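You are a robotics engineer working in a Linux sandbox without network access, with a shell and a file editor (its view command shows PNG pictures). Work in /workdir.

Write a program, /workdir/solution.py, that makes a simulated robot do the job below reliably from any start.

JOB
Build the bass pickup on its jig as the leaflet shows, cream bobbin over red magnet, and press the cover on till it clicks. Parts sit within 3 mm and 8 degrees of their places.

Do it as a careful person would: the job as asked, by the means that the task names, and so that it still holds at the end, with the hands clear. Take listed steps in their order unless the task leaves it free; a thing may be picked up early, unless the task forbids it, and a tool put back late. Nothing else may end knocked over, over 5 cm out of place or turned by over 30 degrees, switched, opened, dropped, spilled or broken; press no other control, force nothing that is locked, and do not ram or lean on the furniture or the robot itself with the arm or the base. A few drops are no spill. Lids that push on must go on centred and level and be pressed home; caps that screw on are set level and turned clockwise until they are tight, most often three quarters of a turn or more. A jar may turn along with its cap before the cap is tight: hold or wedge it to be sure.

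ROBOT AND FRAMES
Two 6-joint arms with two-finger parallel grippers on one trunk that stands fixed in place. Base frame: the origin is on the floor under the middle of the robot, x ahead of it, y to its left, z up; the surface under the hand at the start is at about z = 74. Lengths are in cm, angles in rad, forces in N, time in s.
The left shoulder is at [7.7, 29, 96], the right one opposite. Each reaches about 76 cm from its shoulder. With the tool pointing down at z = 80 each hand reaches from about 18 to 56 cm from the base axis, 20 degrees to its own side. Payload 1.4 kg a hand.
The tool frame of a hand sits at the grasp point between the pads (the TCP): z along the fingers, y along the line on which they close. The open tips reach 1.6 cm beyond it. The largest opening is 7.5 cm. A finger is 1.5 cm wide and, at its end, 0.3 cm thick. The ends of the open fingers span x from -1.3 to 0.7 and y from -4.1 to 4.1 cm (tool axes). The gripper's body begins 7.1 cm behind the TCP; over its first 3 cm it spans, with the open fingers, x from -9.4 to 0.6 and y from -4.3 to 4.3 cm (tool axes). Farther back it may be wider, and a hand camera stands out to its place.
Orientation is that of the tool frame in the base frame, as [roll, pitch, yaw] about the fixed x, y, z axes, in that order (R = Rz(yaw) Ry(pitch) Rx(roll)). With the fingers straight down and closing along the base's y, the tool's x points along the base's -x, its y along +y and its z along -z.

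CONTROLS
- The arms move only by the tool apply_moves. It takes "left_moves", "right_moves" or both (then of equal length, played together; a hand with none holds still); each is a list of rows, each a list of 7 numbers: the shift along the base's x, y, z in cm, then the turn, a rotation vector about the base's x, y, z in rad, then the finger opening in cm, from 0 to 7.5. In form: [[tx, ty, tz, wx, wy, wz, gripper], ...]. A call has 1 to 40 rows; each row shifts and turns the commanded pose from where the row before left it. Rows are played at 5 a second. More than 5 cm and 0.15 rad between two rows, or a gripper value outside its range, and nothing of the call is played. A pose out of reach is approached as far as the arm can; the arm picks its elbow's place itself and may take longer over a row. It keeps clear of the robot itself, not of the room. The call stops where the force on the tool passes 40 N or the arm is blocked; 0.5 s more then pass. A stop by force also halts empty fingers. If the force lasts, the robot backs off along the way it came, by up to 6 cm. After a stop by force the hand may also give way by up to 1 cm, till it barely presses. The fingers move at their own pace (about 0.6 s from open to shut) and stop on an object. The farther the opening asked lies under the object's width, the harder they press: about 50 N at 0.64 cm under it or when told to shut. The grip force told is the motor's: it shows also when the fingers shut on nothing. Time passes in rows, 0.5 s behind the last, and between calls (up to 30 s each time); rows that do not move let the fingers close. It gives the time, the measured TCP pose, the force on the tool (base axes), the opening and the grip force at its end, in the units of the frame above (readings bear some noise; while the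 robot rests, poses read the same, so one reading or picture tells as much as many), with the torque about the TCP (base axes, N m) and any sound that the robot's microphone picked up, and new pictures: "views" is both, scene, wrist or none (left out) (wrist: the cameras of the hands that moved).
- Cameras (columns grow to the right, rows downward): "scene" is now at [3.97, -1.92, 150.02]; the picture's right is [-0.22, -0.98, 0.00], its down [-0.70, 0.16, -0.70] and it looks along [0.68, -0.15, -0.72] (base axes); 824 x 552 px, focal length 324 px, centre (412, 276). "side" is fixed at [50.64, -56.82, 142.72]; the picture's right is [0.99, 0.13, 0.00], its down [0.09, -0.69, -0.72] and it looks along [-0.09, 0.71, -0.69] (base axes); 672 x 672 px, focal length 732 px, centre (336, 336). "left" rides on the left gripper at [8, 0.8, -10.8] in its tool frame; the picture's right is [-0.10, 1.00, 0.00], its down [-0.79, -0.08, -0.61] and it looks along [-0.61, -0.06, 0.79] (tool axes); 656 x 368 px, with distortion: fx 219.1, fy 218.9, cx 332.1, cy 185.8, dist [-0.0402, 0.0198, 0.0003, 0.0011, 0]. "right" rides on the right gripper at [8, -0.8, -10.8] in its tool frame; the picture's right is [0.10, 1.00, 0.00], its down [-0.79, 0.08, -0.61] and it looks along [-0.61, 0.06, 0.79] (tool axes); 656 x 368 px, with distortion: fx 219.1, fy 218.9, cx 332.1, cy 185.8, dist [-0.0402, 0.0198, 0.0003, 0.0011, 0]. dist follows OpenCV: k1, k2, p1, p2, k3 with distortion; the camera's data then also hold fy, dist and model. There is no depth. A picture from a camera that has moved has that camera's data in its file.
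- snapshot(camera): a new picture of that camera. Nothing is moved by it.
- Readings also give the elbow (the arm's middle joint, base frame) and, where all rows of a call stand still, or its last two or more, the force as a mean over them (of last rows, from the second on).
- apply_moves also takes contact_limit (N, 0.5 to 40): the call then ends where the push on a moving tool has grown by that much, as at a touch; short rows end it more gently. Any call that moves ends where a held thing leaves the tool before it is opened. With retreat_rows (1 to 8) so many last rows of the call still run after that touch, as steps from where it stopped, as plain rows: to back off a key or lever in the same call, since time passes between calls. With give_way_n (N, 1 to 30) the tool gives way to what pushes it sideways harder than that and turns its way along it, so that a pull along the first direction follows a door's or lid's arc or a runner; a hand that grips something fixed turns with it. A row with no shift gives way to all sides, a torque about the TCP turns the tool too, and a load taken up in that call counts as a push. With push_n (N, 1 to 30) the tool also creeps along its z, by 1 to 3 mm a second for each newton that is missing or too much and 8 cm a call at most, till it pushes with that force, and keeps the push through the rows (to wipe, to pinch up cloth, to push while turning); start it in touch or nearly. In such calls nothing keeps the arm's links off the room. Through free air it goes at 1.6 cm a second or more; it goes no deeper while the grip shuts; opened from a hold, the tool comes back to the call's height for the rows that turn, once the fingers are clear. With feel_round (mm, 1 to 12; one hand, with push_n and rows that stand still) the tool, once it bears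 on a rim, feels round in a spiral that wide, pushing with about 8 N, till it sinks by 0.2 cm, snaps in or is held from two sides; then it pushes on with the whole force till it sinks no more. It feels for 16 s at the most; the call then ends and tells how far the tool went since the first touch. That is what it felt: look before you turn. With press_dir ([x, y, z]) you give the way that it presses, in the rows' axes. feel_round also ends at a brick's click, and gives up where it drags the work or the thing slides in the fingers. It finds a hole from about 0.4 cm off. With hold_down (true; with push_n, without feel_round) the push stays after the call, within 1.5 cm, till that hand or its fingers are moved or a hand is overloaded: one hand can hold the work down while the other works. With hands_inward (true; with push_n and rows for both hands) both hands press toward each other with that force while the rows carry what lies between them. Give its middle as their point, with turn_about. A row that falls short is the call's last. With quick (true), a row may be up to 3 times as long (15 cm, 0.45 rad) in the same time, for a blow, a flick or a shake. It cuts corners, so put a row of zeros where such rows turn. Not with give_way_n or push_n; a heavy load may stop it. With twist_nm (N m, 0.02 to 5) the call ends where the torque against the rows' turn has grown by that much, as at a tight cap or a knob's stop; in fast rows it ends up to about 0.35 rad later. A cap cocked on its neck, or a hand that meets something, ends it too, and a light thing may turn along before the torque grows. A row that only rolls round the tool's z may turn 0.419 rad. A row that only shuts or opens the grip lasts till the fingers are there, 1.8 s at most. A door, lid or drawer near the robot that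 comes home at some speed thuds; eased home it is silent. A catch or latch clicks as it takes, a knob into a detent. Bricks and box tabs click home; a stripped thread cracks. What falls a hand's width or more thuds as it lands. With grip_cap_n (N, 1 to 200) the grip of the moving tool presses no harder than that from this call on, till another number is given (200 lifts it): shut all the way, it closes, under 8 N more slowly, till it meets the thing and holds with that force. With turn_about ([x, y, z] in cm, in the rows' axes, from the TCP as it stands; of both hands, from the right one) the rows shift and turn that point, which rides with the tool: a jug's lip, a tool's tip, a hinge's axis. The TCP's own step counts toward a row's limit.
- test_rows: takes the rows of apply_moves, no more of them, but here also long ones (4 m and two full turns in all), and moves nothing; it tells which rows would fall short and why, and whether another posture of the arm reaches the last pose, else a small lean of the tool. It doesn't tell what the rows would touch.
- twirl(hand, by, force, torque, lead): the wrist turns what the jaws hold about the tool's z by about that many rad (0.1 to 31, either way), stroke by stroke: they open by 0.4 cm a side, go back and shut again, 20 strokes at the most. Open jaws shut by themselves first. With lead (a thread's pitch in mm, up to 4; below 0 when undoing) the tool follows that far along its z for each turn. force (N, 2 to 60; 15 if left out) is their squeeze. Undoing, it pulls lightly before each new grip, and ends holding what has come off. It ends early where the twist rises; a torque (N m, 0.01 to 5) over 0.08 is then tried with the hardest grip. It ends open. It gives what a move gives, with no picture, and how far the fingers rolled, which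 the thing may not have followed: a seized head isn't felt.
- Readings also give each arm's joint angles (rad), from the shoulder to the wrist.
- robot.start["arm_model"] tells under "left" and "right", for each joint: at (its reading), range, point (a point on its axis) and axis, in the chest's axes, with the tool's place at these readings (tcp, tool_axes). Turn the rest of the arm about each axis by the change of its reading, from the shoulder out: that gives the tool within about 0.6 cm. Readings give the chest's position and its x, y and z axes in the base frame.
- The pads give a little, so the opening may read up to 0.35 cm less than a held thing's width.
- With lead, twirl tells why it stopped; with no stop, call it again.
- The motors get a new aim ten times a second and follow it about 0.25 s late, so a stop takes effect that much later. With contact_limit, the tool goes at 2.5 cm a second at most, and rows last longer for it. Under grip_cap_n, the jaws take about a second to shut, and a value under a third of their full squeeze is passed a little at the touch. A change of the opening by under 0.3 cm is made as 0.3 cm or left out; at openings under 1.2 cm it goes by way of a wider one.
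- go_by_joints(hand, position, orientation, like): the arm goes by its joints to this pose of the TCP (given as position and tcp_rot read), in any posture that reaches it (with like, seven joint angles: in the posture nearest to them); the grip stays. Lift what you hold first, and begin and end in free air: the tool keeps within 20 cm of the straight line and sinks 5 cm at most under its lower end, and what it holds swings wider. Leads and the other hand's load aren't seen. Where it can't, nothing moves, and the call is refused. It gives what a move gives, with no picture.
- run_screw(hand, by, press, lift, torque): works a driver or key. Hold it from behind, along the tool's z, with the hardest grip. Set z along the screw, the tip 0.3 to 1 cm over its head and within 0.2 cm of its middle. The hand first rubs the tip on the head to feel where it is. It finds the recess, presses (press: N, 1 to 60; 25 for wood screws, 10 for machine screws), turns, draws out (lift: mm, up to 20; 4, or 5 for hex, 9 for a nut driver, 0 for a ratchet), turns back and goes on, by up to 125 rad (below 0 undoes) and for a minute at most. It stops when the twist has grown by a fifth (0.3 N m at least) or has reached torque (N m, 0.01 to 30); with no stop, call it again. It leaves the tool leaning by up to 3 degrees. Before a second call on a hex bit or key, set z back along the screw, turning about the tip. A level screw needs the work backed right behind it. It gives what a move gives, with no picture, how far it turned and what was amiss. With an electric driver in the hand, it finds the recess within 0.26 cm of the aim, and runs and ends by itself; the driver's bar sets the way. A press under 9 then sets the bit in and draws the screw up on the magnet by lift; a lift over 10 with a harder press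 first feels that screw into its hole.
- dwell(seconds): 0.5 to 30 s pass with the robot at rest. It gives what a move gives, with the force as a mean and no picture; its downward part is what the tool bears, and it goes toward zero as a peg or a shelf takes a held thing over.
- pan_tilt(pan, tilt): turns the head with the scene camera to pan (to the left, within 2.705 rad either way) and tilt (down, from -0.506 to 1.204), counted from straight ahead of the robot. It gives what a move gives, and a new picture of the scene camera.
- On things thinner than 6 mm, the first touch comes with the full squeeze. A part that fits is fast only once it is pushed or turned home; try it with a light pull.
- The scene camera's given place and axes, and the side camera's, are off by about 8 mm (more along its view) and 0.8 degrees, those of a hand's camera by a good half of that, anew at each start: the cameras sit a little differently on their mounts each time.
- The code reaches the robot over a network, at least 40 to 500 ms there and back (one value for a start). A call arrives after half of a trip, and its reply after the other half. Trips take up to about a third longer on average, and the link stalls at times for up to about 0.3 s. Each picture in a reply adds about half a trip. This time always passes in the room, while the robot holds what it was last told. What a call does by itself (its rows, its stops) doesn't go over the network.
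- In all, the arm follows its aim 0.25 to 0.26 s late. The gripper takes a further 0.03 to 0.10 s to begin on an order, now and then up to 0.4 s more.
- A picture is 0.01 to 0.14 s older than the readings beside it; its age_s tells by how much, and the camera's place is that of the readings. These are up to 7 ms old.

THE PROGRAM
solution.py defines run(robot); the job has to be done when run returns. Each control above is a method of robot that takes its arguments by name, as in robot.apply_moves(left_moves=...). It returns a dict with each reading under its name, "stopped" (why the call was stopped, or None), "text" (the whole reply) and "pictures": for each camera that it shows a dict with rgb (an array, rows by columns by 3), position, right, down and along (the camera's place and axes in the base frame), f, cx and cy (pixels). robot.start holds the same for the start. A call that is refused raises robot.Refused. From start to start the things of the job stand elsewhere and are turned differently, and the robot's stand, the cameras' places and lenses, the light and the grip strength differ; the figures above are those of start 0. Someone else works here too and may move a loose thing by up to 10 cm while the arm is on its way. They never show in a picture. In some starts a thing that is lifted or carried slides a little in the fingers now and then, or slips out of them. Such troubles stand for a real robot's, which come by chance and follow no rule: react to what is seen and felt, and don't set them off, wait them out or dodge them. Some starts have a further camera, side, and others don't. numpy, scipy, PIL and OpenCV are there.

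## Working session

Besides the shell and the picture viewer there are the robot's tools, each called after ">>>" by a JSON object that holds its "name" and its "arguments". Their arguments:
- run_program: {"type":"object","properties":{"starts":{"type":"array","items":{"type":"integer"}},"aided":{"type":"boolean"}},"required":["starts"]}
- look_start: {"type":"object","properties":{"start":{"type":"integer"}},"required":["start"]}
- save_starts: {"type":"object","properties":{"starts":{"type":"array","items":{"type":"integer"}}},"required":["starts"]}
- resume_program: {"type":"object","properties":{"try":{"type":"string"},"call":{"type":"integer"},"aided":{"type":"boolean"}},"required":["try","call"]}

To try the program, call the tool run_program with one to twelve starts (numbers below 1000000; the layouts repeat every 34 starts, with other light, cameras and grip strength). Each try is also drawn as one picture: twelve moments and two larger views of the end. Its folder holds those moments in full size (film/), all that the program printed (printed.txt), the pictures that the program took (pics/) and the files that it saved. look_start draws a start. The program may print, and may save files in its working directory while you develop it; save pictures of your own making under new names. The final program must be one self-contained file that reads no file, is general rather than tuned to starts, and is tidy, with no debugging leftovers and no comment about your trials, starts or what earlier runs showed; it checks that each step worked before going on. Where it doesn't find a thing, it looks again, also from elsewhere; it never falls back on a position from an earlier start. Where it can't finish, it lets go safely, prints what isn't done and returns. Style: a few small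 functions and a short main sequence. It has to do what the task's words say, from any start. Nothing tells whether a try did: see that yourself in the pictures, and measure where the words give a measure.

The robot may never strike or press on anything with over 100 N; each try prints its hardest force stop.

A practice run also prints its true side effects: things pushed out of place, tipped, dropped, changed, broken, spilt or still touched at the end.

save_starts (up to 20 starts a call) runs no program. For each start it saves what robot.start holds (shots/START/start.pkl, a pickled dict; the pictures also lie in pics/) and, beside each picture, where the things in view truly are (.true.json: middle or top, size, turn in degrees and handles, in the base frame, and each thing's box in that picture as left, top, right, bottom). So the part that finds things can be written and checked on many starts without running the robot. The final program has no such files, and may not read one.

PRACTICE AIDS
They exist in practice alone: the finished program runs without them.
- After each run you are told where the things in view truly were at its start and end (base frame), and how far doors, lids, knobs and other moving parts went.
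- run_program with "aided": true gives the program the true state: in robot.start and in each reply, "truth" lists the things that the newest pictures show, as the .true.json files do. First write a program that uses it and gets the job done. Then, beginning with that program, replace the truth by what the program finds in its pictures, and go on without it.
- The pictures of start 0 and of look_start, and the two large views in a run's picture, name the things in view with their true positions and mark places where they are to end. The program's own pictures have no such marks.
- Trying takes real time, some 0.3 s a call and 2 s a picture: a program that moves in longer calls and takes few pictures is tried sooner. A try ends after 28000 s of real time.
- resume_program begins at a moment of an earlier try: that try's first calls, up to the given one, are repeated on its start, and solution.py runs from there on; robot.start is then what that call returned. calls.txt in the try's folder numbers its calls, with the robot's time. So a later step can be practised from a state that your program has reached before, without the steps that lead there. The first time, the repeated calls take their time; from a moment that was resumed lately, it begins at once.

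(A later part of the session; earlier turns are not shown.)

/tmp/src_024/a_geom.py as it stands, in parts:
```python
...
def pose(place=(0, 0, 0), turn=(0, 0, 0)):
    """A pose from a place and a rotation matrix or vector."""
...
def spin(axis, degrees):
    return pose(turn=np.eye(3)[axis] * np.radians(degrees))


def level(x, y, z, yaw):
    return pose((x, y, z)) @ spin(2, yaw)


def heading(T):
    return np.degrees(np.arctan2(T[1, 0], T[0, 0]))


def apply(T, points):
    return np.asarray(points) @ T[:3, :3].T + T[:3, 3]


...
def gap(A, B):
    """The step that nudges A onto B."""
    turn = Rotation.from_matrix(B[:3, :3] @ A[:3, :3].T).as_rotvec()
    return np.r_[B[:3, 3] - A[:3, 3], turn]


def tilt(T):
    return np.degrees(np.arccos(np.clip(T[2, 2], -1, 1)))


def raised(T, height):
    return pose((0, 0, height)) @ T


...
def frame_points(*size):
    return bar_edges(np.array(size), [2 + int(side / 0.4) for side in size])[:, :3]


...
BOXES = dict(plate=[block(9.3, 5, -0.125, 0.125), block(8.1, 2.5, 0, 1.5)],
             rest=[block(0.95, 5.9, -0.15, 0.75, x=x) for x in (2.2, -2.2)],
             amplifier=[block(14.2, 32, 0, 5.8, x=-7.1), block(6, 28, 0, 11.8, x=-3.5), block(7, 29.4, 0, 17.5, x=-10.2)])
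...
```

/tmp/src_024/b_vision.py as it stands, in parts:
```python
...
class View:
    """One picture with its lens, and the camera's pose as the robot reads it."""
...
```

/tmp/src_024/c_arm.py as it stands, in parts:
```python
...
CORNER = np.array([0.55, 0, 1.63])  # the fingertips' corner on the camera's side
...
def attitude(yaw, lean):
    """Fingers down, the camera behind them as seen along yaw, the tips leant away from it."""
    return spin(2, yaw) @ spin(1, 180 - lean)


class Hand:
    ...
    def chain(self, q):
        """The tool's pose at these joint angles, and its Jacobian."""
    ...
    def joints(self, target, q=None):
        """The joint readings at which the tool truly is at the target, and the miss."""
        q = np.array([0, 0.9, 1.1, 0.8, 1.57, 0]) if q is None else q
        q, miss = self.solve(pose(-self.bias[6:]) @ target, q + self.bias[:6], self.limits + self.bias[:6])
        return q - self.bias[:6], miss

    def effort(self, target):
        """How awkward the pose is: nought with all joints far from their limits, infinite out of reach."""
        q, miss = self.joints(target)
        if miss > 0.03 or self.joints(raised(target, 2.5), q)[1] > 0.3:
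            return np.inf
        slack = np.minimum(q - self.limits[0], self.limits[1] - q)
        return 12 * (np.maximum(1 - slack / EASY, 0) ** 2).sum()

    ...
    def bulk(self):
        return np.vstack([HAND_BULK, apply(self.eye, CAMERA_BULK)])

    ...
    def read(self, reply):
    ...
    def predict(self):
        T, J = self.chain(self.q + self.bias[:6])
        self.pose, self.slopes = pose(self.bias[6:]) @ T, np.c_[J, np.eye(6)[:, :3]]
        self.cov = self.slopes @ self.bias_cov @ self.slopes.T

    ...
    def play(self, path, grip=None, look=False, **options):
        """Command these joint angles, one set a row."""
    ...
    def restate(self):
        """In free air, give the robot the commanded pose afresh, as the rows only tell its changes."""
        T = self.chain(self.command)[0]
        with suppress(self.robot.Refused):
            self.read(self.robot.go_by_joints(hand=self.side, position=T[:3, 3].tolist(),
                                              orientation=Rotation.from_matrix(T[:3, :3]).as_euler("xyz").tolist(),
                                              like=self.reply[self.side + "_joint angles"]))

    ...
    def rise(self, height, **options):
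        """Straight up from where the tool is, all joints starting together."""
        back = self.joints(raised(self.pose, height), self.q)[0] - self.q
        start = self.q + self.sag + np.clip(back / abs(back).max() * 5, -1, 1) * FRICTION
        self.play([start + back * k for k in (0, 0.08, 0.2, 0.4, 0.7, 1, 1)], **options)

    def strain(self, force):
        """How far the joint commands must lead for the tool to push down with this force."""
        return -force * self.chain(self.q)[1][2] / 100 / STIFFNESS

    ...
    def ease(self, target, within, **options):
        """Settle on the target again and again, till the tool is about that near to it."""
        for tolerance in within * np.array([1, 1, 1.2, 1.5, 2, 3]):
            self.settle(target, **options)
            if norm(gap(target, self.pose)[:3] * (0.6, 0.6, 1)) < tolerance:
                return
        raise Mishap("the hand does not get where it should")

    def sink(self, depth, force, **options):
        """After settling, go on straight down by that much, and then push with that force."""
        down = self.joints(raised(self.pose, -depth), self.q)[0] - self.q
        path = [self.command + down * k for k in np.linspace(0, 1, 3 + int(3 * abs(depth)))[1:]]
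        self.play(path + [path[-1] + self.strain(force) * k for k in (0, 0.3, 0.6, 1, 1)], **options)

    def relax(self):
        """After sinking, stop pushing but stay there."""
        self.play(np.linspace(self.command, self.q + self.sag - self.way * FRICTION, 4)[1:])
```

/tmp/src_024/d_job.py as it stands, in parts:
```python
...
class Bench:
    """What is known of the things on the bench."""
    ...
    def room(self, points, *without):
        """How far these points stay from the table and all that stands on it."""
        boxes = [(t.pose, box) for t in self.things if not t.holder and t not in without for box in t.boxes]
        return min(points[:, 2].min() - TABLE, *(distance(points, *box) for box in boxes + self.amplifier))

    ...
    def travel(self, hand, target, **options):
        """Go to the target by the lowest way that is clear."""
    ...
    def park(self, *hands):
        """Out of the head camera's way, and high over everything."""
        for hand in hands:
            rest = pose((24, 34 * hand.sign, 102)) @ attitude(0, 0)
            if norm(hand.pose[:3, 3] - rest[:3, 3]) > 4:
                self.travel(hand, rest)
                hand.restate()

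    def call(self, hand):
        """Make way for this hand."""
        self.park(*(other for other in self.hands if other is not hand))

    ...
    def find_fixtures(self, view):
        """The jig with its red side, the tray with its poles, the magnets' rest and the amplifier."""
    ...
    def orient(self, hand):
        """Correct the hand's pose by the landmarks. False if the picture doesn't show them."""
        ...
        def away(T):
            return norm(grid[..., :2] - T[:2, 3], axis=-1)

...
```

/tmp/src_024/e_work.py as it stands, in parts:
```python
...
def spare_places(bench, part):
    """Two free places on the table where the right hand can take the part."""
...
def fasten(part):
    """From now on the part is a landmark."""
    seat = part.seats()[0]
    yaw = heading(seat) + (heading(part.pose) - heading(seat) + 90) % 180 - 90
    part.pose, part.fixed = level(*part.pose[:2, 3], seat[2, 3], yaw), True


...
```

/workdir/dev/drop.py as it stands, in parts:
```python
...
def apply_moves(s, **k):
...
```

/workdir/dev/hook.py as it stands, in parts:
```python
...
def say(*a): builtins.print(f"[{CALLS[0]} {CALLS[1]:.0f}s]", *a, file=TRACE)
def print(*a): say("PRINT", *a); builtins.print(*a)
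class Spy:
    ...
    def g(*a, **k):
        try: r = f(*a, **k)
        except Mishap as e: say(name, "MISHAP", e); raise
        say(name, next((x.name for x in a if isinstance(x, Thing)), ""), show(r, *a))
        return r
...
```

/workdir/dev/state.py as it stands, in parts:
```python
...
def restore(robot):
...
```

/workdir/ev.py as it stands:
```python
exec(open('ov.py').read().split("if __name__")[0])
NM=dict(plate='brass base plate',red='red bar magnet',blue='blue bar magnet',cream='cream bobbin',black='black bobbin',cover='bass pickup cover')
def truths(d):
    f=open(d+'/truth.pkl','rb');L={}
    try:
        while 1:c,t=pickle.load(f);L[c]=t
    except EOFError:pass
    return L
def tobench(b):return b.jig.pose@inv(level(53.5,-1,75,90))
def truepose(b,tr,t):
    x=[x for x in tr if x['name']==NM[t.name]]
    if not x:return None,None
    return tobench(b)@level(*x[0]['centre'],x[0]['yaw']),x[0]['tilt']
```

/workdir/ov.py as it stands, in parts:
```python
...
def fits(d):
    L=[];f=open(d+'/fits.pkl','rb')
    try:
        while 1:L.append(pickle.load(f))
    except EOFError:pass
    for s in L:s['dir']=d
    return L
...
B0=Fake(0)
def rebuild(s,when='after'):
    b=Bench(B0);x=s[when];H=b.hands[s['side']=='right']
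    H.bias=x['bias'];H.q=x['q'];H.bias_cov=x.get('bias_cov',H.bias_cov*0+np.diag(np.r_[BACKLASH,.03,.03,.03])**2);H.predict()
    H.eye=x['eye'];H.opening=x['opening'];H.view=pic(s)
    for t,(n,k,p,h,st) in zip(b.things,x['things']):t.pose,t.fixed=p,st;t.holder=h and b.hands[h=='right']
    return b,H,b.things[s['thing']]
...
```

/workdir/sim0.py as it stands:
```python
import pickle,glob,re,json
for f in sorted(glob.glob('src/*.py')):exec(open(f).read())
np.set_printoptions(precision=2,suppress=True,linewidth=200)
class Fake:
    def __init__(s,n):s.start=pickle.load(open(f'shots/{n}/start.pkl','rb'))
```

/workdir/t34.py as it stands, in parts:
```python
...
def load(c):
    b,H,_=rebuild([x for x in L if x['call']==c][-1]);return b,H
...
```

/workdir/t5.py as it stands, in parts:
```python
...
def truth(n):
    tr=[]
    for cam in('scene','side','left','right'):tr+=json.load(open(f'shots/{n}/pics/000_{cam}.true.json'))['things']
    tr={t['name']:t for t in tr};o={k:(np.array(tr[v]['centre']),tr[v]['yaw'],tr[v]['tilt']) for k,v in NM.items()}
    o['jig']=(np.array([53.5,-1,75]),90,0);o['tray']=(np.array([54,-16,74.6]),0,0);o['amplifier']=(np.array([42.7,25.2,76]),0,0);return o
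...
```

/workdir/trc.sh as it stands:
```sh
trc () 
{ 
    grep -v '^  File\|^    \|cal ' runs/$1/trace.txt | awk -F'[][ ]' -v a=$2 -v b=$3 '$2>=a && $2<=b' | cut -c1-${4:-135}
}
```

```bash
cd /workdir; cat ov.py | head -60; cat t30.py; cat t10.py | head -50
```

```text
# ov.py zoom crop cols run:start call... : overlay of logged looks (negative call: no overlay)
import sys,os
exec(open('sim0.py').read())
from PIL import Image
def fits(d):
    L=[];f=open(d+'/fits.pkl','rb')
    try:
        while 1:L.append(pickle.load(f))
    except EOFError:pass
    for s in L:s['dir']=d
    return L
def pic(s,side=None,k=None):
    p=sorted(glob.glob(f"{s['dir']}/pics/*_{side or s['side']}.png"))[k or s['pic']]
    j=json.load(open(p[:-3]+'json'));j['rgb']=np.array(Image.open(p).convert('RGB'));return View(j)
B0=Fake(0)
def rebuild(s,when='after'):
    b=Bench(B0);x=s[when];H=b.hands[s['side']=='right']
    H.bias=x['bias'];H.q=x['q'];H.bias_cov=x.get('bias_cov',H.bias_cov*0+np.diag(np.r_[BACKLASH,.03,.03,.03])**2);H.predict()
    H.eye=x['eye'];H.opening=x['opening'];H.view=pic(s)
    for t,(n,k,p,h,st) in zip(b.things,x['things']):t.pose,t.fixed=p,st;t.holder=h and b.hands[h=='right']
    return b,H,b.things[s['thing']]
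def draw(b,H,th,z=1,crop=None,gain=1):
    v=H.view;im=cv2.resize(np.clip(v.image*gain,0,255).astype(np.uint8)[...,::-1],None,fx=z,fy=z,interpolation=cv2.INTER_CUBIC)
    for t in th:
        P,uv,_,ok=trace(v,visible(t,H.sees(t)@t.pose,b.hulls(H,t)),H.sees(t)@t.pose)
        for u in uv[ok]:cv2.circle(im,tuple(np.round(((u+.5)*z-.5)*16).astype(int)),12,(0,255,0) if t is not th[-1] else (255,0,255),-1,cv2.LINE_AA,4)
    if crop:x0,y0,x1,y1=[int(c*z) for c in crop];im=im[y0:y1,x0:x1]
    return im.copy()
def sheet(ims,cols,out='m0.png'):
    while len(ims)%cols:ims.append(0*ims[0])
    cv2.imwrite(out,np.vstack([np.hstack(ims[i:i+cols]) for i in range(0,len(ims),cols)]))
if __name__=='__main__':
    z=float(sys.argv[1]);crop=None if sys.argv[2]=='-' else list(map(int,sys.argv[2].split(',')));ims=[]
    for a in sys.argv[4:]:
        if not a.lstrip('-').isdigit():d='runs/'+a.replace(':','_start');L=fits(d);continue
        S=[x for x in L if x['call']==abs(int(a))];b,H,t=rebuild(S[-1]);t=b.things[max(x['thing'] for x in S)]
        im=draw(b,H,[x for x in b.things if x.fixed and x is not t]+[t] if int(a)>0 else [],z,crop);cv2.putText(im,a,(3,14),0,.5,(0,255,0),1);ims.append(im)
    sheet(ims,int(sys.argv[3]))
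exec(open('t10.py').read().split("if __name__")[0])
rng=np.random.default_rng(int(sys.argv[1])+100*int(sys.argv[3]))
for n in range(int(sys.argv[1]),34,int(sys.argv[2])):
    b=setup(n);s='';t0=time.time()
    for H in b.hands:H.bias[:6]=rng.normal(0,1,6)*[.02,.006,.008,.03,.03,.03];H.bias[3]+=float(sys.argv[4]);H.bias[6:]=rng.normal(0,1,3)*[.5,.5,.1]
    for p in b.parts:
        if p.kind=='pole' and p not in (b.poles[0],b.poles[7]):p.pose=p.seats()[0];continue
        s+=f" {p.name[:3]}"
        for k in range(3):
            try:H,g,direct=plan(b,p)
            except Mishap:s+=' NONE';break
            s+=' '+desc(p,H,g).split('/')[0]
            if direct:s+=f"[{min(b.effort(H,T@g,p) for T in p.seats()):.1f}]".replace('[0.0]','');break
            P=spare_places(b,p)
            if min(set_down_effort(b,H,p,T@g,.4) for c,T in spare_poses(p,P))>99:s+=' NOPLACE';break
            p.pose=P[0];p.taken=True;s+=f">"
        else:s+=' LOOP'
        p.pose=p.seats()[0];p.fixed=True
    print(n,s,round(time.time()-t0),flush=True)
exec(open('sim0.py').read())
import time,sys
from PIL import Image
NM=dict(plate='brass base plate',red='red bar magnet',blue='blue bar magnet',cream='cream bobbin',black='black bobbin',cover='bass pickup cover')
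def setup(n):
    b=Bench(Fake(n));tr=[]
    for cam in('scene','side','left','right'):tr+=json.load(open(f'shots/{n}/pics/000_{cam}.true.json'))['things']
    tr={t['name']:t for t in tr}
    b.jig.pose=level(53.5,-1,75,90);b.tray.pose=level(54,-16,74.575,0)
    b.amplifier=[(pose((52.5,41,74)),x) for x in BOXES['amplifier']];b.rest.pose=level(52.7,14.25,74.15,90)
    for pole, place in zip(b.poles, product((-5.4, -1.8, 1.8, 5.4), (-1.9, 1.9), [0.925])):pole.pose = level(*apply(b.tray.pose, place),25)
    for p in b.parts:
        if p.name in NM:
            t=tr[NM[p.name]];p.pose=level(*t['centre'],t['yaw']);p.tl=t['tilt']
            if p.kind=='plate':p.pose[2,3]=75.325
            if t['tilt']>60:p.pose=p.pose@spin(0,90)
    return b
def desc(part,H,g):
    if H is None:return 'NONE'
    T=part.pose@g;c=apply(g,CORNER)
    return f"{H.side[0]}{180-tilt(T):.0f}/{c[0]:.1f}/{np.degrees(np.arctan2(-T[0,1],T[1,1])):.0f}"
if __name__=='__main__':
  for n in range(int(sys.argv[1]),34,2):
    b=setup(n);s='';t0=time.time()
    for p in b.parts:
        if p.kind in sys.argv[2:]:
            try:H,g,_=plan(b,p)
            except Mishap:H,g=None,None
            direct=H is not None and tilt(p.pose)<45 and any(b.admits(H,T@g,p,1,EASY) for T in p.seats())
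            s+=f" {p.name[:3]} {desc(p,H,g)}{'' if direct else '*'}"
        p.pose=p.seats()[0];p.fixed=True
    print(n,s,round(time.time()-t0),flush=True)
```

```bash
cd /workdir; . ./trc.sh; trc 024_start54 30 52 200; python3 - <<'E'
import pickle
for s in (51,55,56,54):
    f=open(f'runs/024_start{s}/truth.pkl','rb');c,t=pickle.load(f)
    print(s,[(x['name'][:12],x['centre'],x.get('yaw')) for x in t if 'pole' not in x['name']])
E
```

```text
[32 99s]   LAND [0.68/127 dh 0.03] 0.12/-0.19 0.16/-0.26 0.14/0.15 0.12/0.18 from [ 0.11 -0.07  1.43] to [ 0.02 -0.07  0.35  0.15 -0.05 -0.06] F4.1
[35 103s]   release [0.08 0.02 0.07] [0.03 0.09 0.02] [0.35 0.28 3.2 ] sag [ -1.   0. -25.   9. -14.   0.]
[38 109s]   r plate 0.63#2(0.63) [0.82/201 dh 0.11] d 0.59/0.1 OFF[ 0.03  0.    0.02 -0.1  -0.    0.02]
[38 109s] install plate True
[44 123s]   l red 0.70#8(0.71) [0.65/332 dh 0.15] d 0.39/0.3 at[48.76 13.07 74.25] 87 0
[44 123s] plan MISHAP no grasp reaches it
[44 123s] pick MISHAP no grasp reaches it
[44 123s] PRINT red: no grasp reaches it; trying again
[48 131s]   l red 0.70#8(0.70) [0.65/332 dh 0.28] d 0.22/0.2 at[48.75 13.09 74.27] 87 0
[48 131s] plan MISHAP no grasp reaches it
[48 131s] pick MISHAP no grasp reaches it
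[48 131s] PRINT red: no grasp reaches it; trying again
[52 138s]   l red 0.70#8(0.71) [0.65/332 dh 0.27] d 0.19/0.2 at[48.75 13.11 74.25] 87 0
[52 138s] plan MISHAP no grasp reaches it
[52 138s] pick MISHAP no grasp reaches it
[52 138s] PRINT red: no grasp reaches it; trying again
51 [('brass base p', [44.0, 14.2, 76.0], -90.0), ('red bar magn', [49.2, 13.5, 74.3], -85.0), ('cream bobbin', [39.3, 1.5, 74.6], -109.0), ('blue bar mag', [54.4, 13.7, 75.2], -94.0), ('black bobbin', [43.4, -11.1, 74.6], -71.0), ('bass pickup ', [61.4, 19.2, 75.0], -85.0), ('thumb nut', [42.1, 27.9, 89.7], -90.0), ('valve cage', [42.1, 38.0, 86.0], -90.0)]
55 [('brass base p', [44.0, 14.2, 76.0], -90.0), ('red bar magn', [49.2, 14.5, 74.3], -90.0), ('cream bobbin', [44.5, 1.3, 74.6], -77.0), ('blue bar mag', [55.1, 14.2, 75.2], -90.0), ('black bobbin', [34.5, -3.7, 74.6], -107.0), ('bass pickup ', [61.7, 17.7, 75.0], -91.0), ('thumb nut', [42.1, 27.9, 89.7], -90.0), ('valve cage', [42.1, 38.0, 86.0], -90.0)]
56 [('brass base p', [44.0, 14.2, 76.0], -90.0), ('red bar magn', [42.4, 2.2, 74.3], -97.0), ('cream bobbin', [37.8, -0.6, 74.6], -104.0), ('blue bar mag', [54.8, 13.9, 75.2], -92.0), ('black bobbin', [42.8, -16.3, 74.6], -84.0), ('bass pickup ', [60.8, 19.2, 75.0], -101.0), ('thumb nut', [42.1, 27.9, 89.7], -90.0), ('valve cage', [42.1, 38.0, 86.0], -90.0)]
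54 [('brass base p', [44.0, 14.2, 76.0], -90.0), ('red bar magn', [48.4, 14.1, 74.3], -93.0), ('cream bobbin', [41.6, -0.4, 74.6], -71.0), ('blue bar mag', [55.0, 14.5, 75.2], -88.0), ('black bobbin', [41.9, -17.1, 74.6], -58.0), ('bass pickup ', [61.3, 19.2, 75.0], -83.0), ('thumb nut', [42.1, 27.9, 89.7], -90.0), ('valve cage', [42.1, 38.0, 86.0], -90.0)]
```

```bash
cd /workdir; cat > t54.py <<'E'
exec(open('ev.py').read())
def full(d,call):
    """bench as logged, both hands with their last biases"""
    F=[x for x in fits(d) if x['call']<=call]
    b,H,t=rebuild(F[-1])
    for h in b.hands:
        x=[y for y in F if y['side']==h.side][-1]['after'];h.bias=x['bias'];h.q=x['q'];h.eye=x['eye'];h.predict()
    b.amplifier=[(pose((52.5,41,74)),x) for x in BOXES['amplifier']]
    ps=sorted(glob.glob(d+'/pics/*_scene.png'))
    j=json.load(open(ps[0][:-3]+'json'));j['rgb']=np.array(Image.open(ps[0]).convert('RGB'))
    b2=Bench(B0);b2.find_fixtures(View(j));b.amplifier=b2.amplifier
    return b
if __name__=='__main__':
  for s,c in ((51,359),(55,390),(56,378)):
    b=full(f'runs/024_start{s}',c);print(s,'amp',b.amplifier[0][0][:3,3],'jig',b.jig.pose[:3,3],'cover',b.cover.pose[:3,3],heading(b.cover.pose))
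    for hand in b.hands[:1]:
        thing=b.cover;away = thing.pose[:3, 3] - hand.points[1]
        above = level(*thing.pose[:3, 3], np.degrees(np.arctan2(away[1], away[0])))
        for back in (0,4,8,11):
            T=above @ pose((-back, 0, 8 + back / 2)) @ attitude(0, 12 + 2 * back)
            print('  ',back,hand.effort(T),b.room(apply(T,hand.bulk())))
  b=full('runs/024_start54',44);r=b.parts[1];print('rest',b.rest.pose[:3,3],heading(b.rest.pose),'red',r.pose[:3,3],'blue',b.parts[2].pose[:3,3],'amp',b.amplifier[0][0][:3,3],'jig',b.jig.pose[:3,3])
  print([p[:3,3] for p in spare_places(b,r)],[(p.name,p.pose[:2,3].round(1)) for p in b.parts[3:5]])
E
python3 t54.py; ls runs/024_start51/pics | grep scene
```

```text
51 amp [52.4 41.  74. ] jig [53.4 -0.4 75. ] cover [62.   19.8  75.05] 96.00000000000001
   0 inf 2.872911653129453
   4 2.5506213370778505 0.12479505639239363
   8 0.0 -0.2837069529428078
   11 0.0 0.46154591159505287
55 amp [52. 42. 74.] jig [53.4  0.2 75. ] cover [62.   19.   75.05] 90.0
   0 inf 4.455296223962915
   4 0.010358152604766973 2.203364226334198
   8 0.0 1.3202835018834556
   11 0.0 0.8548495848832225
56 amp [54.4 41.  74. ] jig [54.8 -1.8 75. ] cover [63.2  19.   75.05] 78.0
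   0 inf 3.5313441128159972
   4 0.13663619986592404 1.236440331945122
   8 0.0 0.454247102197872
   11 0.0 0.2817911667255153
rest [53.3  13.16 74.15] 90.33123223111689 red [48.76 13.07 74.25] blue [56.  13.8 74.6] amp [53.  40.4 74. ] jig [53.8 -2.  75. ]
[] [('cream', array([41.8, -1.4])), ('black', array([ 42. , -18.4]))]
000_scene.json
000_scene.png
006_scene.json
006_scene.png
415_scene.json
415_scene.png
416_scene.json
416_scene.png
417_scene.json
417_scene.png
```

```bash
cd /workdir; cat > t55.py <<'E'
exec(open('t54.py').read().split("if __name__=='__main__':\n  for s,c")[0])
b=full('runs/024_start54',44);part=b.parts[1]
margin, tool = frame_points(part.size[0] + 2, part.size[1] + 4, 0.1), attitude(0, 45) @ pose(-CORNER)
print(b.hands[1].limits, b.hands[1].bias)
for x in range(11,26,2):
    s=''
    for y in range(-10,10,2):
        T=b.jig.pose @ level(y, x, part.size[2] / 2 - 1, heading(part.offset))
        r=b.room(apply(raised(T, 0.3), margin), part)
        e=min(b.hands[1].effort(T @ spin(2, turn) @ tool) for turn in (0, 180))
        e2=min(b.effort(b.hands[1], T @ spin(2, turn) @ tool, part, 1.2) for turn in (0, 180))
        s+=f" {r:5.1f}/{e:4.1f}/{e2:4.1f}"
    print(x,s)
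T=b.jig.pose @ level(0, 19, part.size[2] / 2 - 1, heading(part.offset));print(T, [b.hands[1].joints(T @ spin(2, turn) @ tool) for turn in (0,180)])
E
python3 t55.py
```

```text
[[-2.48 -1.44  0.51 -1.47  0.13 -2.01]
 [ 2.92  1.96  2.92  1.47  3.01  2.01]] [-0.    0.    0.   -0.05  0.03 -0.01 -1.01 -0.75  0.16]
11   -0.6/ 0.0/ inf  -0.3/ 0.0/ inf  -0.6/ 0.0/ inf  -0.6/ 0.0/ inf  -0.6/ 0.0/ inf  -0.5/ 0.0/ inf  -0.6/ 0.0/ inf  -0.6/ 0.0/ inf  -0.6/ 0.0/ inf  -0.6/ 0.0/ inf
13   -0.6/ 0.0/ inf  -0.3/ 0.0/ inf  -0.6/ 0.0/ inf  -0.6/ 0.0/ inf  -0.6/ 0.0/ inf  -0.6/ 0.0/ inf  -0.6/ 0.0/ inf  -0.6/ 0.0/ inf  -0.6/ 0.0/ inf  -0.6/ 0.0/ inf
15   -0.6/ 0.0/ inf  -0.3/ 0.0/ inf  -0.1/ 0.0/ inf  -0.6/ 0.0/ inf  -0.6/ 0.0/ inf  -0.6/ 0.0/ inf  -0.6/ 0.0/ inf  -0.6/ 0.0/ inf  -0.6/ 0.0/ inf  -0.6/ 0.0/ inf
17   -0.4/ 0.0/ inf   0.3/ 0.0/ inf   0.5/ 0.0/ inf   0.5/ 0.0/ inf   0.5/ 0.0/ inf   0.1/ 0.0/ inf   0.1/ 0.0/ inf   0.1/ 0.0/ inf   0.1/ 0.0/ inf   0.1/ 0.0/ inf
19    0.5/ 0.0/ inf   0.5/ 0.0/ inf   0.5/ 0.0/ inf   0.5/ 0.0/ inf   0.5/ 0.0/ inf   0.5/ 0.0/ inf   0.5/ 0.0/ inf   0.5/ 0.0/ inf   0.5/ 0.0/ inf   0.5/ 0.0/ inf
21    0.5/ 0.0/ inf   0.5/ 0.0/ inf   0.5/ 0.0/ inf   0.5/ 0.0/ inf   0.5/ 0.0/ inf   0.5/ 0.0/ inf   0.5/ 0.0/ inf   0.5/ 0.0/ inf   0.5/ 0.0/ inf   0.5/ 0.0/ inf
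23    0.5/ 0.0/ inf   0.5/ 0.0/ inf   0.5/ 0.0/ inf   0.5/ 0.0/ inf   0.5/ 0.0/ inf   0.5/ 0.0/ inf   0.5/ 0.0/ inf   0.5/ 0.0/ inf   0.5/ 0.0/ inf   0.5/ 0.0/ inf
25    0.5/ 0.6/ inf   0.5/ 0.5/ inf   0.5/ 0.3/ inf   0.5/ 0.1/ inf   0.5/ 0.0/ inf   0.5/ 0.0/ inf   0.5/ 0.0/ inf   0.5/ 0.0/ inf   0.5/ 0.0/ inf   0.5/ 0.0/ inf
[[ 0.  -1.   0.  34.8]
 [ 1.   0.   0.  -2. ]
 [ 0.   0.   1.  74.3]
 [ 0.   0.   0.   1. ]] [(array([ 0.58,  0.61,  2.14, -0.06,  0.91, -0.82]), np.float64(0.0008408453332417801)), (array([0.82, 1.11, 1.06, 1.4 , 1.95, 2.01]), np.float64(6.234645003734967))]
```

```bash
cd /workdir; . ./trc.sh; trc 024_start47 384 404 420; trc 024_start59 376 433 330; grep -h "press " runs/02[0-4]*/trace.txt | cut -c1-100 | sort -k3 | awk '{$1="";$2="";print}' | sort | uniq -c | sort -rn | head -40
```

```text
[385 1095s]   release [ 0.05  0.04 -0.1 ] [ 0.19 -0.02 -0.07] [ 0.39 -0.21  3.09] sag [ -3.  -4. -23.  18.  -1.   0.]
[387 1100s]   l cover 0.49#2(0.51) [0.66/277 dh 0.15] d 1.07/0.0 OFF[ 0.09 -0.11  0.01  0.01  0.04 -0.22]
[387 1100s] install cover True
[401 1125s]   ! apply_moves stopped in row 2 (left hand): the arm was blocked (hand on something outside); the commanded pose is now the measured one heard: snap | stopped in row 2 (left hand): the arm was blocked (hand on something outside); the commanded pose is now the measured one
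[401 1125s] press MISHAP stopped in row 2 (left hand): the arm was blocked (hand on something outside); the commanded pose is now the measured one
[401 1125s] PRINT cover: stopped in row 2 (left hand): the arm was blocked (hand on something outside); the commanded pose is now the measured one; trying again
[402 1127s] PRINT The pickup is built and its cover has clicked.
[404 1133s] END cpu 52 pics {'left': 50, 'right': 137, 'scene': 1}
[377 935s]   LAND [0.65/228 dh 0.08] 0.16/-0.23 0.11/-0.18 0.09/0.15 0.08/-0.03 from [-0.11  0.15  2.58] to [-0.11  0.12  0.81 -0.2   0.45  0.05] F1.2
[380 939s]   release [ 0.06 -0.01 -0.23] [ 0.11  0.28 -0.18] [0.24 0.15 2.66] sag [ -0.   2. -23.  11.  -0.   5.]
[382 944s]   l cover 0.38#2(0.45) [0.67/277 dh 0.09] d 0.79/2.3 OFF[ 0.15 -0.1   0.05 -0.03 -0.04  0.66]
[382 944s] install cover True
[396 964s]   ! apply_moves stopped in row 2 (left hand): the arm was blocked (hand on something outside); the commanded pose is now the measured one stopped in row 2 (left hand): the arm was blocked (hand on something outside); the commanded pose is now the measured one
[396 964s] press MISHAP stopped in row 2 (left hand): the arm was blocked (hand on something outside); the commanded pose is now the measured one
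[396 964s] PRINT cover: stopped in row 2 (left hand): the arm was blocked (hand on something outside); the commanded pose is now the measured one; trying again
[417 999s]   ! apply_moves stopped in row 2 (left hand): the arm was blocked (hand on something outside); the commanded pose is now the measured one stopped in row 2 (left hand): the arm was blocked (hand on something outside); the commanded pose is now the measured one
[417 999s] press MISHAP stopped in row 2 (left hand): the arm was blocked (hand on something outside); the commanded pose is now the measured one
[417 999s] PRINT cover: stopped in row 2 (left hand): the arm was blocked (hand on something outside); the commanded pose is now the measured one; trying again
[429 1018s]   ! apply_moves None heard: snap
[431 1021s] press cover (True, [-0.4, -0.2, -1.3])
[431 1021s] PRINT The pickup is built and its cover has clicked.
[433 1028s] END cpu 54 pics {'left': 35, 'right': 160, 'scene': 1}
      7   press MISHAP stopped in row 2 (left hand): the arm was blocked (hand on something outsid
      6   press MISHAP stopped in row 2 (right hand): the arm was blocked (hand on something outsi
      2   press MISHAP stopped in row 2 (right hand): the arm was blocked (hand on something outsid
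      2   press MISHAP stopped in row 2 (left hand): the arm was blocked (hand on something outside
      1   press cover (True, [1.4, -1.4, -1.5])
      1   press cover (True, [0.7, -0.9, -0.3])
      1   press cover (True, [0.7, -0.3, -0.7])
      1   press cover (True, [0.6, 0.7, -0.5])
      1   press cover (True, [0.6, -0.9, -0.7])
      1   press cover (True, [0.4, -0.1, -1.4])
      1   press cover (True, [-0.9, -0.4, -1.4])
      1   press cover (True, [-0.7, -0.6, -2.5])
      1   press cover (True, [-0.6, 0.2, -1.2])
      1   press cover (True, [-0.4, 1.4, -1.3])
      1   press cover (True, [-0.4, -0.2, -1.3])
      1   press cover (True, [-0.2, -0.6, -0.2])
```

```bash
cd /workdir; cat mkstate.py; cat dev/x4.py; cat mk.sh; ls dev; cat dev/ed.py
```

```text
# mkstate.py run:start call -> dev/state.py
exec(open('ev.py').read())
import base64,zlib
run,st=sys.argv[1].split(':');d=f'runs/{run}_start{st}';c=int(sys.argv[2]);L=[s for s in fits(d) if s['call']<=c]
S=Fake(int(st)).start if os.path.exists(f'shots/{st}') else B0.start
def plain(x):
    if isinstance(x,np.ndarray):return x.tolist()
    if isinstance(x,dict):return {k:plain(v) for k,v in x.items()}
    if isinstance(x,(list,tuple)):return [plain(v) for v in x]
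    if isinstance(x,np.generic):return x.item()
    return x
D=dict(model=S['arm_model'],chest=S['chest position'],hands={s['side']:s['after'] for s in L},things=L[-1]['after']['things'])
open('dev/state.py','w').write('STATE = '+repr(plain(D))+'''
def restore(robot):
    r = robot.pan_tilt(pan=0, tilt=1.0)
    class R: start = dict(r, arm_model=STATE["model"], pictures={s: r["pictures"]["scene"] for s in ("left", "right")}, **{"chest position": STATE["chest"]})
    b = Bench(R); b.robot = robot
    for h in b.hands:
        x = STATE["hands"][h.side]; h.robot = robot
        h.eye, h.bias, h.bias_cov, h.sag = (np.array(x[k]) for k in ("eye", "bias", "bias_cov", "sag"))
        h.read(r); h.command = h.q + h.sag; h.grip = min(h.opening, 7.5)
    for t, (n, k, p, hd, fx) in zip(b.things, STATE["things"]):
        t.pose, t.fixed, t.holder, t.match = np.array(p), fx, hd and b.hands[hd == "right"], 0.6
        if t.holder: t.holder.grip = 0
    b.amplifier = [(b.jig.pose @ inv(level(53.5, -1, 75, 90)) @ pose((52.4, 41, TABLE)), box) for box in BOXES["amplifier"]]
    return b
''')
def _run(robot):
    bench = restore(robot)
    fasten(bench.parts[4])
    hand = bench.hands[1]
    hand.restate()
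    rng = np.random.default_rng(int(robot.start["time"] * 10))
    log = []
    def shots(tag):
        for k, (dx, dy, h) in enumerate([(-4, -6, 17), (-2, -4, 11)]):
            bench.travel(hand, pose(bench.jig.pose[:3, 3] + (dx - 3, dy, h)) @ attitude(25, 15), grip=7.5, look=True)
            bench.orient(hand); log.append((tag, CALLS[0]))
        say("SHOT", tag, CALLS[0], [(t["centre"], t["tilt"], t["yaw"]) for t in hand.reply["truth"] if "pole" in t["name"]])
    shots(-1)
    for i, part in enumerate(bench.poles):
        try:
            pick(bench, part)
            target = raised(part.seats()[0], 3.1) @ inv(part.pose)
            pl = hand.play
            def play(path, **k):
                n = int(len(path) * rng.uniform(0.1, 0.9)) + 1
                rows, before = [], hand.chain(hand.command)[0]
                for j, q in enumerate(path[:n + 3]):
                    after = hand.chain(q)[0]; rows.append([*map(float, gap(before, after)), 0.0 if j < n else 1.6]); before = after
                hand.read(robot.apply_moves(right_moves=rows)); hand.command = hand.q if hand.reply["stopped"] else q; hand.grip = 1.6
            hand.play = play
            try: bench.travel(hand, target)
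            finally: del hand.play
            say("DROP", i, (inv(bench.jig.pose @ inv(level(53.5, -1, 75, 90))) @ hand.pose @ part.pose)[:3, 3])
            part.holder = None; part.pose = level(0, 0, 70, 0)
            hand.rise(3)
            shots(i)
        except Mishap as e:
            say("MISHAP", e); part.holder = None; part.pose = level(0, 0, 70, 0)
    bench.overview()
#!/bin/sh
cd /workdir; cat src/*.py dev/hook.py "$@" > solution.py; python3 -m py_compile solution.py
cfg.py
drop.py
e1.py
e2.py
e3.py
e4.py
e5.py
ed.py
hook.py
kin0.py
lib0.py
state.py
vis0.py
x1.py
x2.py
x3.py
x4.py
xc.py
A,B,C,D,E=['src/'+n for n in('a_geom.py','b_vision.py','c_arm.py','d_job.py','e_work.py')]
def sub(f,a,b):
    s=open(f).read();assert s.count(a)==1,(f,a,s.count(a));open(f,'w').write(s.replace(a,b))
def between(f,a,b,new):
    s=open(f).read();i=s.index(a);j=s.index(b,i) if b else len(s);open(f,'w').write(s[:i]+new+s[j:])
```

```bash
cd /workdir; cat > t56.py <<'E'
exec(open('t54.py').read().split("if __name__=='__main__':\n  for s,c")[0])
b=full('runs/024_start59',382);part=b.cover
top = part.pose @ pose((0, 0, part.size[2] / 2 + 0.1))
for H in b.hands:
  away=top[:3,3]-H.points[1];az=np.degrees(np.arctan2(away[1],away[0]))
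  for yaw in (0,az,az*1.5):
    for lean in (8,12,16,20,24,28,32):
        T=pose(top[:3,3])@attitude(yaw,lean)@pose(-CORNER);e=b.effort(H,T,part)
        if e>3:continue
        H.q=H.joints(T)[0];s=H.strain(24);g=gap(H.chain(H.q)[0],H.chain(H.q+s)[0])
        print(H.side,round(yaw),lean,round(e,2),H.q.round(2),s.round(2),norm(g[:3]).round(1),norm(g[3:]).round(2))
E
python3 t56.py; sed -n '383,398p' runs/024_start59/calls.txt
```

```text
left 0 28 0.78 [0.65 1.09 0.88 0.73 1.91 0.6 ] [ 0.    0.17  0.1   0.16 -0.07  0.  ] 15.3 0.43
left 0 32 0.0 [0.66 1.02 1.04 0.59 1.95 0.59] [ 0.    0.16  0.1   0.19 -0.08  0.  ] 16.1 0.46
left -33 24 1.61 [0.6  1.11 0.83 0.75 1.63 0.04] [ 0.    0.17  0.09  0.16 -0.02  0.  ] 15.0 0.42
left -33 28 0.0 [0.6  1.02 1.03 0.57 1.63 0.04] [ 0.    0.17  0.1   0.2  -0.02  0.  ] 16.1 0.46
left -33 32 0.0 [0.6  0.95 1.19 0.41 1.64 0.04] [ 0.    0.17  0.1   0.23 -0.02  0.  ] 17.2 0.5
left -50 24 2.16 [ 0.59  1.13  0.8   0.78  1.51 -0.24] [ 0.    0.17  0.09  0.15 -0.    0.01] 14.9 0.41
left -50 28 0.0 [ 0.58  1.03  1.    0.6   1.49 -0.24] [0.   0.17 0.1  0.19 0.01 0.  ] 15.9 0.45
left -50 32 0.0 [ 0.57  0.96  1.16  0.45  1.47 -0.24] [0.   0.17 0.1  0.23 0.01 0.  ] 17.0 0.49
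right 0 24 0.25 [0.58 1.06 0.94 0.75 1.79 0.59] [-0.    0.16  0.09  0.14 -0.03 -0.  ] 14.2 0.39
right 0 28 0.0 [0.59 0.99 1.09 0.61 1.83 0.58] [-0.    0.16  0.09  0.17 -0.04 -0.01] 15.1 0.43
right 0 32 0.0 [0.61 0.93 1.22 0.48 1.87 0.58] [-0.    0.16  0.1   0.2  -0.05 -0.01] 16.0 0.46
right 31 20 1.57 [0.55 1.11 0.83 0.82 1.56 0.05] [-0.    0.16  0.09  0.12  0.01 -0.  ] 13.6 0.37
right 31 24 0.0 [0.55 1.02 1.03 0.64 1.56 0.05] [-0.    0.16  0.09  0.16  0.01 -0.  ] 14.6 0.41
right 31 28 0.0 [0.55 0.94 1.19 0.49 1.57 0.05] [-0.    0.16  0.1   0.2   0.01 -0.  ] 15.7 0.45
right 31 32 0.0 [0.55 0.88 1.33 0.34 1.57 0.05] [-0.    0.16  0.1   0.23  0.01 -0.  ] 16.8 0.49
right 47 20 1.92 [ 0.54  1.12  0.81  0.84  1.47 -0.21] [-0.    0.16  0.09  0.11  0.02 -0.  ] 13.4 0.36
right 47 24 0.0 [ 0.54  1.03  1.01  0.67  1.45 -0.21] [-0.    0.16  0.09  0.15  0.02 -0.  ] 14.4 0.4
right 47 28 0.0 [ 0.53  0.95  1.17  0.52  1.43 -0.21] [-0.    0.16  0.1   0.19  0.03 -0.  ] 15.4 0.44
right 47 32 0.0 [ 0.52  0.89  1.3   0.37  1.41 -0.21] [-0.    0.16  0.1   0.22  0.04 -0.  ] 16.5 0.48
383 947.2 s apply_moves
384 950.4 s apply_moves
385 952.8 s apply_moves
386 953.7 s apply_moves
387 954.7 s apply_moves
388 955.7 s apply_moves
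389 956.6 s apply_moves
390 957.6 s apply_moves
391 958.6 s apply_moves
392 959.5 s apply_moves
393 960.5 s apply_moves
394 961.5 s apply_moves
395 962.5 s apply_moves
396 963.9 s apply_moves
397 965.9 s apply_moves
398 968.0 s apply_moves
```

```bash
cd /workdir; python3 mkstate.py 024:59 382; cat > dev/x5.py <<'E'
def _run(robot):
    bench = restore(robot)
    part = bench.cover; fasten(part)
    for h in bench.hands: h.restate()
    bench.park(*bench.hands)
    top = part.pose @ pose((0, 0, part.size[2] / 2 + 0.1))
    def show(tag, hand, p0):
        r = hand.reply; g = gap(hand.reading, hand.chain(hand.command)[0])
        say(tag, "F", r[hand.side + "_wrist_force"], "lead", norm(g[:3]).round(1), norm(g[3:]).round(2), "tip", apply(hand.pose, CORNER) - p0, "lean", round(180 - tilt(hand.pose), 1), hand.clicked)
    for hand, yaw, lean, mode in ((bench.hands[1], 20, 23, "push"), (bench.hands[1], 20, 23, "strain"), (bench.hands[1], 20, 23, "pure")):
        try:
            tool = pose(top[:3, 3]) @ attitude(yaw, lean) @ pose(-CORNER)
            bench.call(hand)
            bench.travel(hand, raised(tool, 2.5), grip=0, look=True)
            bench.orient(hand)
            hand.ease(raised(tool, 0.8), 0.15)
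            hand.clicked = False
            hand.sink(0.8, 2); p0 = apply(hand.pose, CORNER)
            for f in range(4, dict(push=19, strain=31, pure=3)[mode], 2):
                hand.play([hand.command + hand.strain(2)] * 2)
                if f >= 16: show(f"{mode} {f}", hand, p0)
            if mode != "strain":
                for k in range(2 if mode == "push" else 4):
                    hand.read(robot.apply_moves(right_moves=[[0, 0, 0, 0, 0, 0, 0]] * 20, push_n=28, press_dir=[0, 0, -1]))
                    show(f"{mode} push_n", hand, p0); say(hand.reply["text"][-300:].replace("\n", " | "))
                hand.command = hand.q
            else: hand.relax()
        except Mishap as e:
            say("MISHAP", e); show(mode, hand, p0)
        try:
            hand.rise(3); hand.restate()
        except Mishap as e: say("MISHAP", e)
E
./mk.sh dev/state.py dev/x5.py
```

```text
(no output)
```

>>> {"name": "resume_program", "arguments": {"try": "024_start59", "call": 382, "aided": true}}

```text
start 59: the program crashed; ended at 972 s after 11 calls; force stops 0; side effects: none; picture: runs/025_start59/film.png
truly, at the start (base frame, cm): brass base plate middle [44.0, 14.2, 76.0], turned -90.0 degrees; red bar magnet middle [51.0, 13.9, 75.2], turned -88.0 degrees; cream bobbin middle [42.3, 0.2, 74.6], turned -96.0 degrees; blue bar magnet middle [55.1, 14.2, 75.2], turned -90.0 degrees; black bobbin middle [34.9, 0.1, 74.6], turned -120.0 degrees; pole piece middle [48.6, -14.1, 75.5], turned -90.0 degrees; pole piece middle [48.6, -17.9, 75.5], turned -90.0 degrees; pole piece middle [52.2, -14.1, 75.5], turned -90.0 degrees; pole piece middle [52.2, -17.9, 75.5], turned -90.0 degrees; pole piece middle [55.8, -14.1, 75.5], turned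 -90.0 degrees; pole piece middle [55.8, -17.9, 75.5], turned -90.0 degrees; pole piece middle [59.4, -14.1, 75.5], turned -90.0 degrees; pole piece middle [59.4, -17.9, 75.5], turned -90.0 degrees; bass pickup cover middle [64.9, 8.9, 75.0], turned -117.0 degrees; thumb nut middle [42.1, 48.1, 89.7], turned -90.0 degrees; valve cage middle [42.1, 38.0, 86.0], turned -90.0 degrees
truly, at the end (base frame, cm): brass base plate middle [53.5, -1.0, 76.8], turned -90.0 degrees; red bar magnet middle [52.4, -1.1, 76.5], turned 90.0 degrees; cream bobbin middle [52.4, -1.0, 77.4], turned -90.0 degrees; blue bar magnet middle [54.7, -1.1, 76.5], turned -90.0 degrees; black bobbin middle [54.7, -1.0, 77.4], turned -90.0 degrees; pole piece middle [54.7, -0.1, 77.8], turned -92.0 degrees; pole piece middle [54.7, 1.9, 77.8], turned -94.0 degrees; pole piece middle [54.6, -4.0, 77.8], turned -89.0 degrees; pole piece middle [54.6, -2.0, 77.8], turned -89.0 degrees; pole piece middle [52.4, 0.0, 77.7], turned -90.0 degrees; pole piece middle [52.4, 1.9, 77.7], turned -90.0 degrees; pole piece middle [52.4, -4.0, 77.7], turned -90.0 degrees; pole piece middle [52.4, -2.0, 77.7], turned -90.0 degrees; bass pickup cover middle [53.5, -1.0, 77.6], turned -90.0 degrees; thumb nut middle [42.1, 27.9, 89.7], turned -90.0 degrees; valve cage middle [42.1, 38.0, 86.0], turned -90.0 degrees
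Traceback (most recent call last):
  File "solution.py", line 1420, in run
    try: _run(Spy(robot))
         ~~~~^^^^^^^^^^^^
  File "solution.py", line 1455, in _run
    hand.sink(0.8, 2); p0 = apply(hand.pose, CORNER)
    ~~~~~~~~~^^^^^^^^
  File "solution.py", line 1375, in sink
    b = CUR[0]; part = next((t for t in b.parts if t.holder is H), None)
                                        ^^^^^^^
AttributeError: 'NoneType' object has no attribute 'parts'
```

```bash
cd /workdir; sed -i 's/    part = bench.cover; fasten(part)/    part = bench.cover; fasten(part); CUR[:] = bench, bench.hands[1]/' dev/x5.py; ./mk.sh dev/state.py dev/x5.py
```

```text
(no output)
```

>>> {"name": "resume_program", "arguments": {"try": "024_start59", "call": 382, "aided": true}}

```text
start 59: the program ran to its end; ended at 1046 s after 51 calls; force stops 0; side effects: none; picture: runs/026_start59/film.png
truly, at the start (base frame, cm): brass base plate middle [44.0, 14.2, 76.0], turned -90.0 degrees; red bar magnet middle [51.0, 13.9, 75.2], turned -88.0 degrees; cream bobbin middle [42.3, 0.2, 74.6], turned -96.0 degrees; blue bar magnet middle [55.1, 14.2, 75.2], turned -90.0 degrees; black bobbin middle [34.9, 0.1, 74.6], turned -120.0 degrees; pole piece middle [48.6, -14.1, 75.5], turned -90.0 degrees; pole piece middle [48.6, -17.9, 75.5], turned -90.0 degrees; pole piece middle [52.2, -14.1, 75.5], turned -90.0 degrees; pole piece middle [52.2, -17.9, 75.5], turned -90.0 degrees; pole piece middle [55.8, -14.1, 75.5], turned -90.0 degrees; pole piece middle [55.8, -17.9, 75.5], turned -90.0 degrees; pole piece middle [59.4, -14.1, 75.5], turned -90.0 degrees; pole piece middle [59.4, -17.9, 75.5], turned -90.0 degrees; bass pickup cover middle [64.9,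 8.9, 75.0], turned -117.0 degrees; thumb nut middle [42.1, 48.1, 89.7], turned -90.0 degrees; valve cage middle [42.1, 38.0, 86.0], turned -90.0 degrees
truly, at the end (base frame, cm): brass base plate middle [53.5, -1.0, 76.8], turned -90.0 degrees; pole piece middle [54.7, 0.0, 77.7], turned -93.0 degrees; pole piece middle [54.7, 2.0, 77.7], turned -94.0 degrees; pole piece middle [54.7, -3.9, 77.7], turned -86.0 degrees; pole piece middle [54.7, -1.9, 77.7], turned -89.0 degrees; pole piece middle [52.4, 0.0, 77.7], turned -89.0 degrees; pole piece middle [52.5, 2.0, 77.7], turned -90.0 degrees; pole piece middle [52.4, -3.9, 77.7], turned -91.0 degrees; pole piece middle [52.4, -2.0, 77.7], turned -90.0 degrees; bass pickup cover middle [53.5, -1.0, 77.3], turned -90.0 degrees; thumb nut middle [42.1, 27.9, 89.7], turned -90.0 degrees; valve cage middle [42.1, 38.0, 86.0], turned -90.0 degrees; thumb nut middle [42.1, 48.1, 89.7], turned -90.0 degrees; new valve middle [42.1, 38.0, 83.1], turned -90.0 degrees; rectifier valve middle [42.1, 32.0, 82.6], turned -90.0 degrees; leaflet middle [81.9, 4.2, 87.3], turned -91.0 degrees
truly, parts that move: amplifier tone knob turns from -135 (shut) to 135 (open) degrees: -135 at the start, -135 to -135 on the way, -135 at the end
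```

```bash
cd /workdir; cut -c1-330 runs/026_start59/trace.txt
```

```text
[17 976s] push 16 F [-3.8, -1.7, 16.2] lead 10.1 0.26 tip [-0.3  -0.09 -0.52] lean 22.1 False
[18 976s] push 18 F [0.4, 1.1, 19.4] lead 11.2 0.3 tip [-0.3  -0.1  -0.57] lean 22.1 False
[19 981s]   ! apply_moves stopped in row 19 (right hand): the arm was blocked (hand on something outside); the commanded pose is now the measured one stopped in row 19 (right hand): the arm was blocked (hand on something outside); the commanded pose is now the measured one
[19 981s] push push_n F [-1.3, -0.7, 0.5] lead 12.1 0.32 tip [0.11 0.14 0.13] lean 23.2 False
[19 981s]  tool's z of: [1.745, -2.269] | chest position: [0.02, 0.01, 96.0] | chest axes: [[1.0, 0.0, 0.0], [0.0, 1.0, 0.0], [0.0, 0.0, 1.0]] | head pan, tilt: [-0.002, 0.998] | stops so far: 1 | stopped in row 19 (right hand): the arm was blocked (hand on something outside); the commanded pose is now the measured one
[20 985s]   ! apply_moves None heard: snap
[20 985s] push push_n F [-9.3, -5.1, 24.5] lead 11.4 0.32 tip [ 0.15  0.22 -0.77] lean 23.2 True
[20 985s] , 0.682, 1.642, 0.237] | right_elbow: [27.19, -16.59, 108.92] | right joints allow a turn about the tool's z of: [1.745, -2.269] | chest position: [-0.06, -0.02, 95.99] | chest axes: [[1.0, 0.0, 0.0007], [0.0, 1.0, 0.0001], [-0.0007, -0.0001, 1.0]] | head pan, tilt: [-0.002, 0.998] | heard: snap | stops so far: 1
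[34 1008s] strain 16 F [-1.9, -0.6, 15.6] lead 9.6 0.26 tip [-0.36 -0.05 -0.48] lean 22.1 False
[35 1009s] strain 18 F [-0.1, 1.1, 16.5] lead 10.7 0.29 tip [-0.33 -0.06 -0.51] lean 22.0 False
[36 1010s] strain 20 F [-1.1, -0.2, 20.9] lead 11.7 0.32 tip [-0.38 -0.09 -0.59] lean 21.8 False
[37 1011s] strain 22 F [-0.2, 1.1, 21.1] lead 12.6 0.34 tip [-0.55 -0.17 -0.8 ] lean 21.3 False
[38 1012s] strain 24 F [-0.9, -0.6, 22.7] lead 13.7 0.37 tip [-0.57 -0.17 -0.85] lean 21.1 False
[39 1013s] strain 26 F [-0.4, 0.1, 25.0] lead 14.7 0.4 tip [-0.58 -0.19 -0.92] lean 21.1 False
[40 1014s]   ! apply_moves stopped in row 2 (right hand): the arm was blocked (hand on something outside); the commanded pose is now the measured one stopped in row 2 (right hand): the arm was blocked (hand on something outside); the commanded pose is now the measured one
[40 1014s] MISHAP stopped in row 2 (right hand): the arm was blocked (hand on something outside); the commanded pose is now the measured one
[40 1014s] strain F [-2.2, 0.0, 4.9] lead 0.0 0.0 tip [-0.06  0.1   0.01] lean 22.8 False
[46 1029s] pure push_n F [-8.6, -4.7, 24.9] lead 1.5 0.04 tip [ 0.03  0.06 -0.55] lean 22.9 False
[46 1029s] 066, 0.0, 0.951, 0.698, 1.648, 0.244] | right_elbow: [27.3, -16.69, 108.7] | right joints allow a turn about the tool's z of: [1.745, -2.269] | chest position: [-0.05, -0.0, 96.02] | chest axes: [[1.0, 0.0, 0.0007], [0.0, 1.0, 0.0001], [-0.0007, -0.0001, 1.0]] | head pan, tilt: [-0.002, 0.998] | stops so far: 2
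[47 1034s] pure push_n F [-12.2, -6.9, 28.6] lead 1.4 0.04 tip [ 0.03  0.1  -0.64] lean 22.9 False
[47 1034s] 068, 0.0, 0.951, 0.696, 1.648, 0.243] | right_elbow: [27.3, -16.61, 108.7] | right joints allow a turn about the tool's z of: [1.745, -2.269] | chest position: [-0.06, -0.0, 96.02] | chest axes: [[1.0, 0.0, 0.0008], [0.0, 1.0, 0.0001], [-0.0008, -0.0001, 1.0]] | head pan, tilt: [-0.002, 0.998] | stops so far: 2
[48 1038s] pure push_n F [-12.9, -6.8, 27.6] lead 1.4 0.04 tip [ 0.03  0.1  -0.64] lean 22.9 False
[48 1038s] .07, 0.0, 0.951, 0.696, 1.648, 0.243] | right_elbow: [27.3, -16.61, 108.7] | right joints allow a turn about the tool's z of: [1.745, -2.269] | chest position: [-0.06, -0.0, 96.02] | chest axes: [[1.0, 0.0, 0.0008], [0.0, 1.0, 0.0001], [-0.0008, -0.0001, 1.0]] | head pan, tilt: [-0.002, 0.998] | stops so far: 2
[49 1043s] pure push_n F [-12.6, -7.4, 28.7] lead 1.4 0.04 tip [ 0.04  0.1  -0.64] lean 22.9 False
[49 1043s] .07, 0.0, 0.949, 0.696, 1.648, 0.243] | right_elbow: [27.3, -16.61, 108.7] | right joints allow a turn about the tool's z of: [1.745, -2.269] | chest position: [-0.06, -0.0, 96.02] | chest axes: [[1.0, 0.0, 0.0008], [0.0, 1.0, 0.0001], [-0.0008, -0.0001, 1.0]] | head pan, tilt: [-0.002, 0.998] | stops so far: 2
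[51 1046s] END cpu 1 pics {'left': 0, 'right': 3, 'scene': 1}
```

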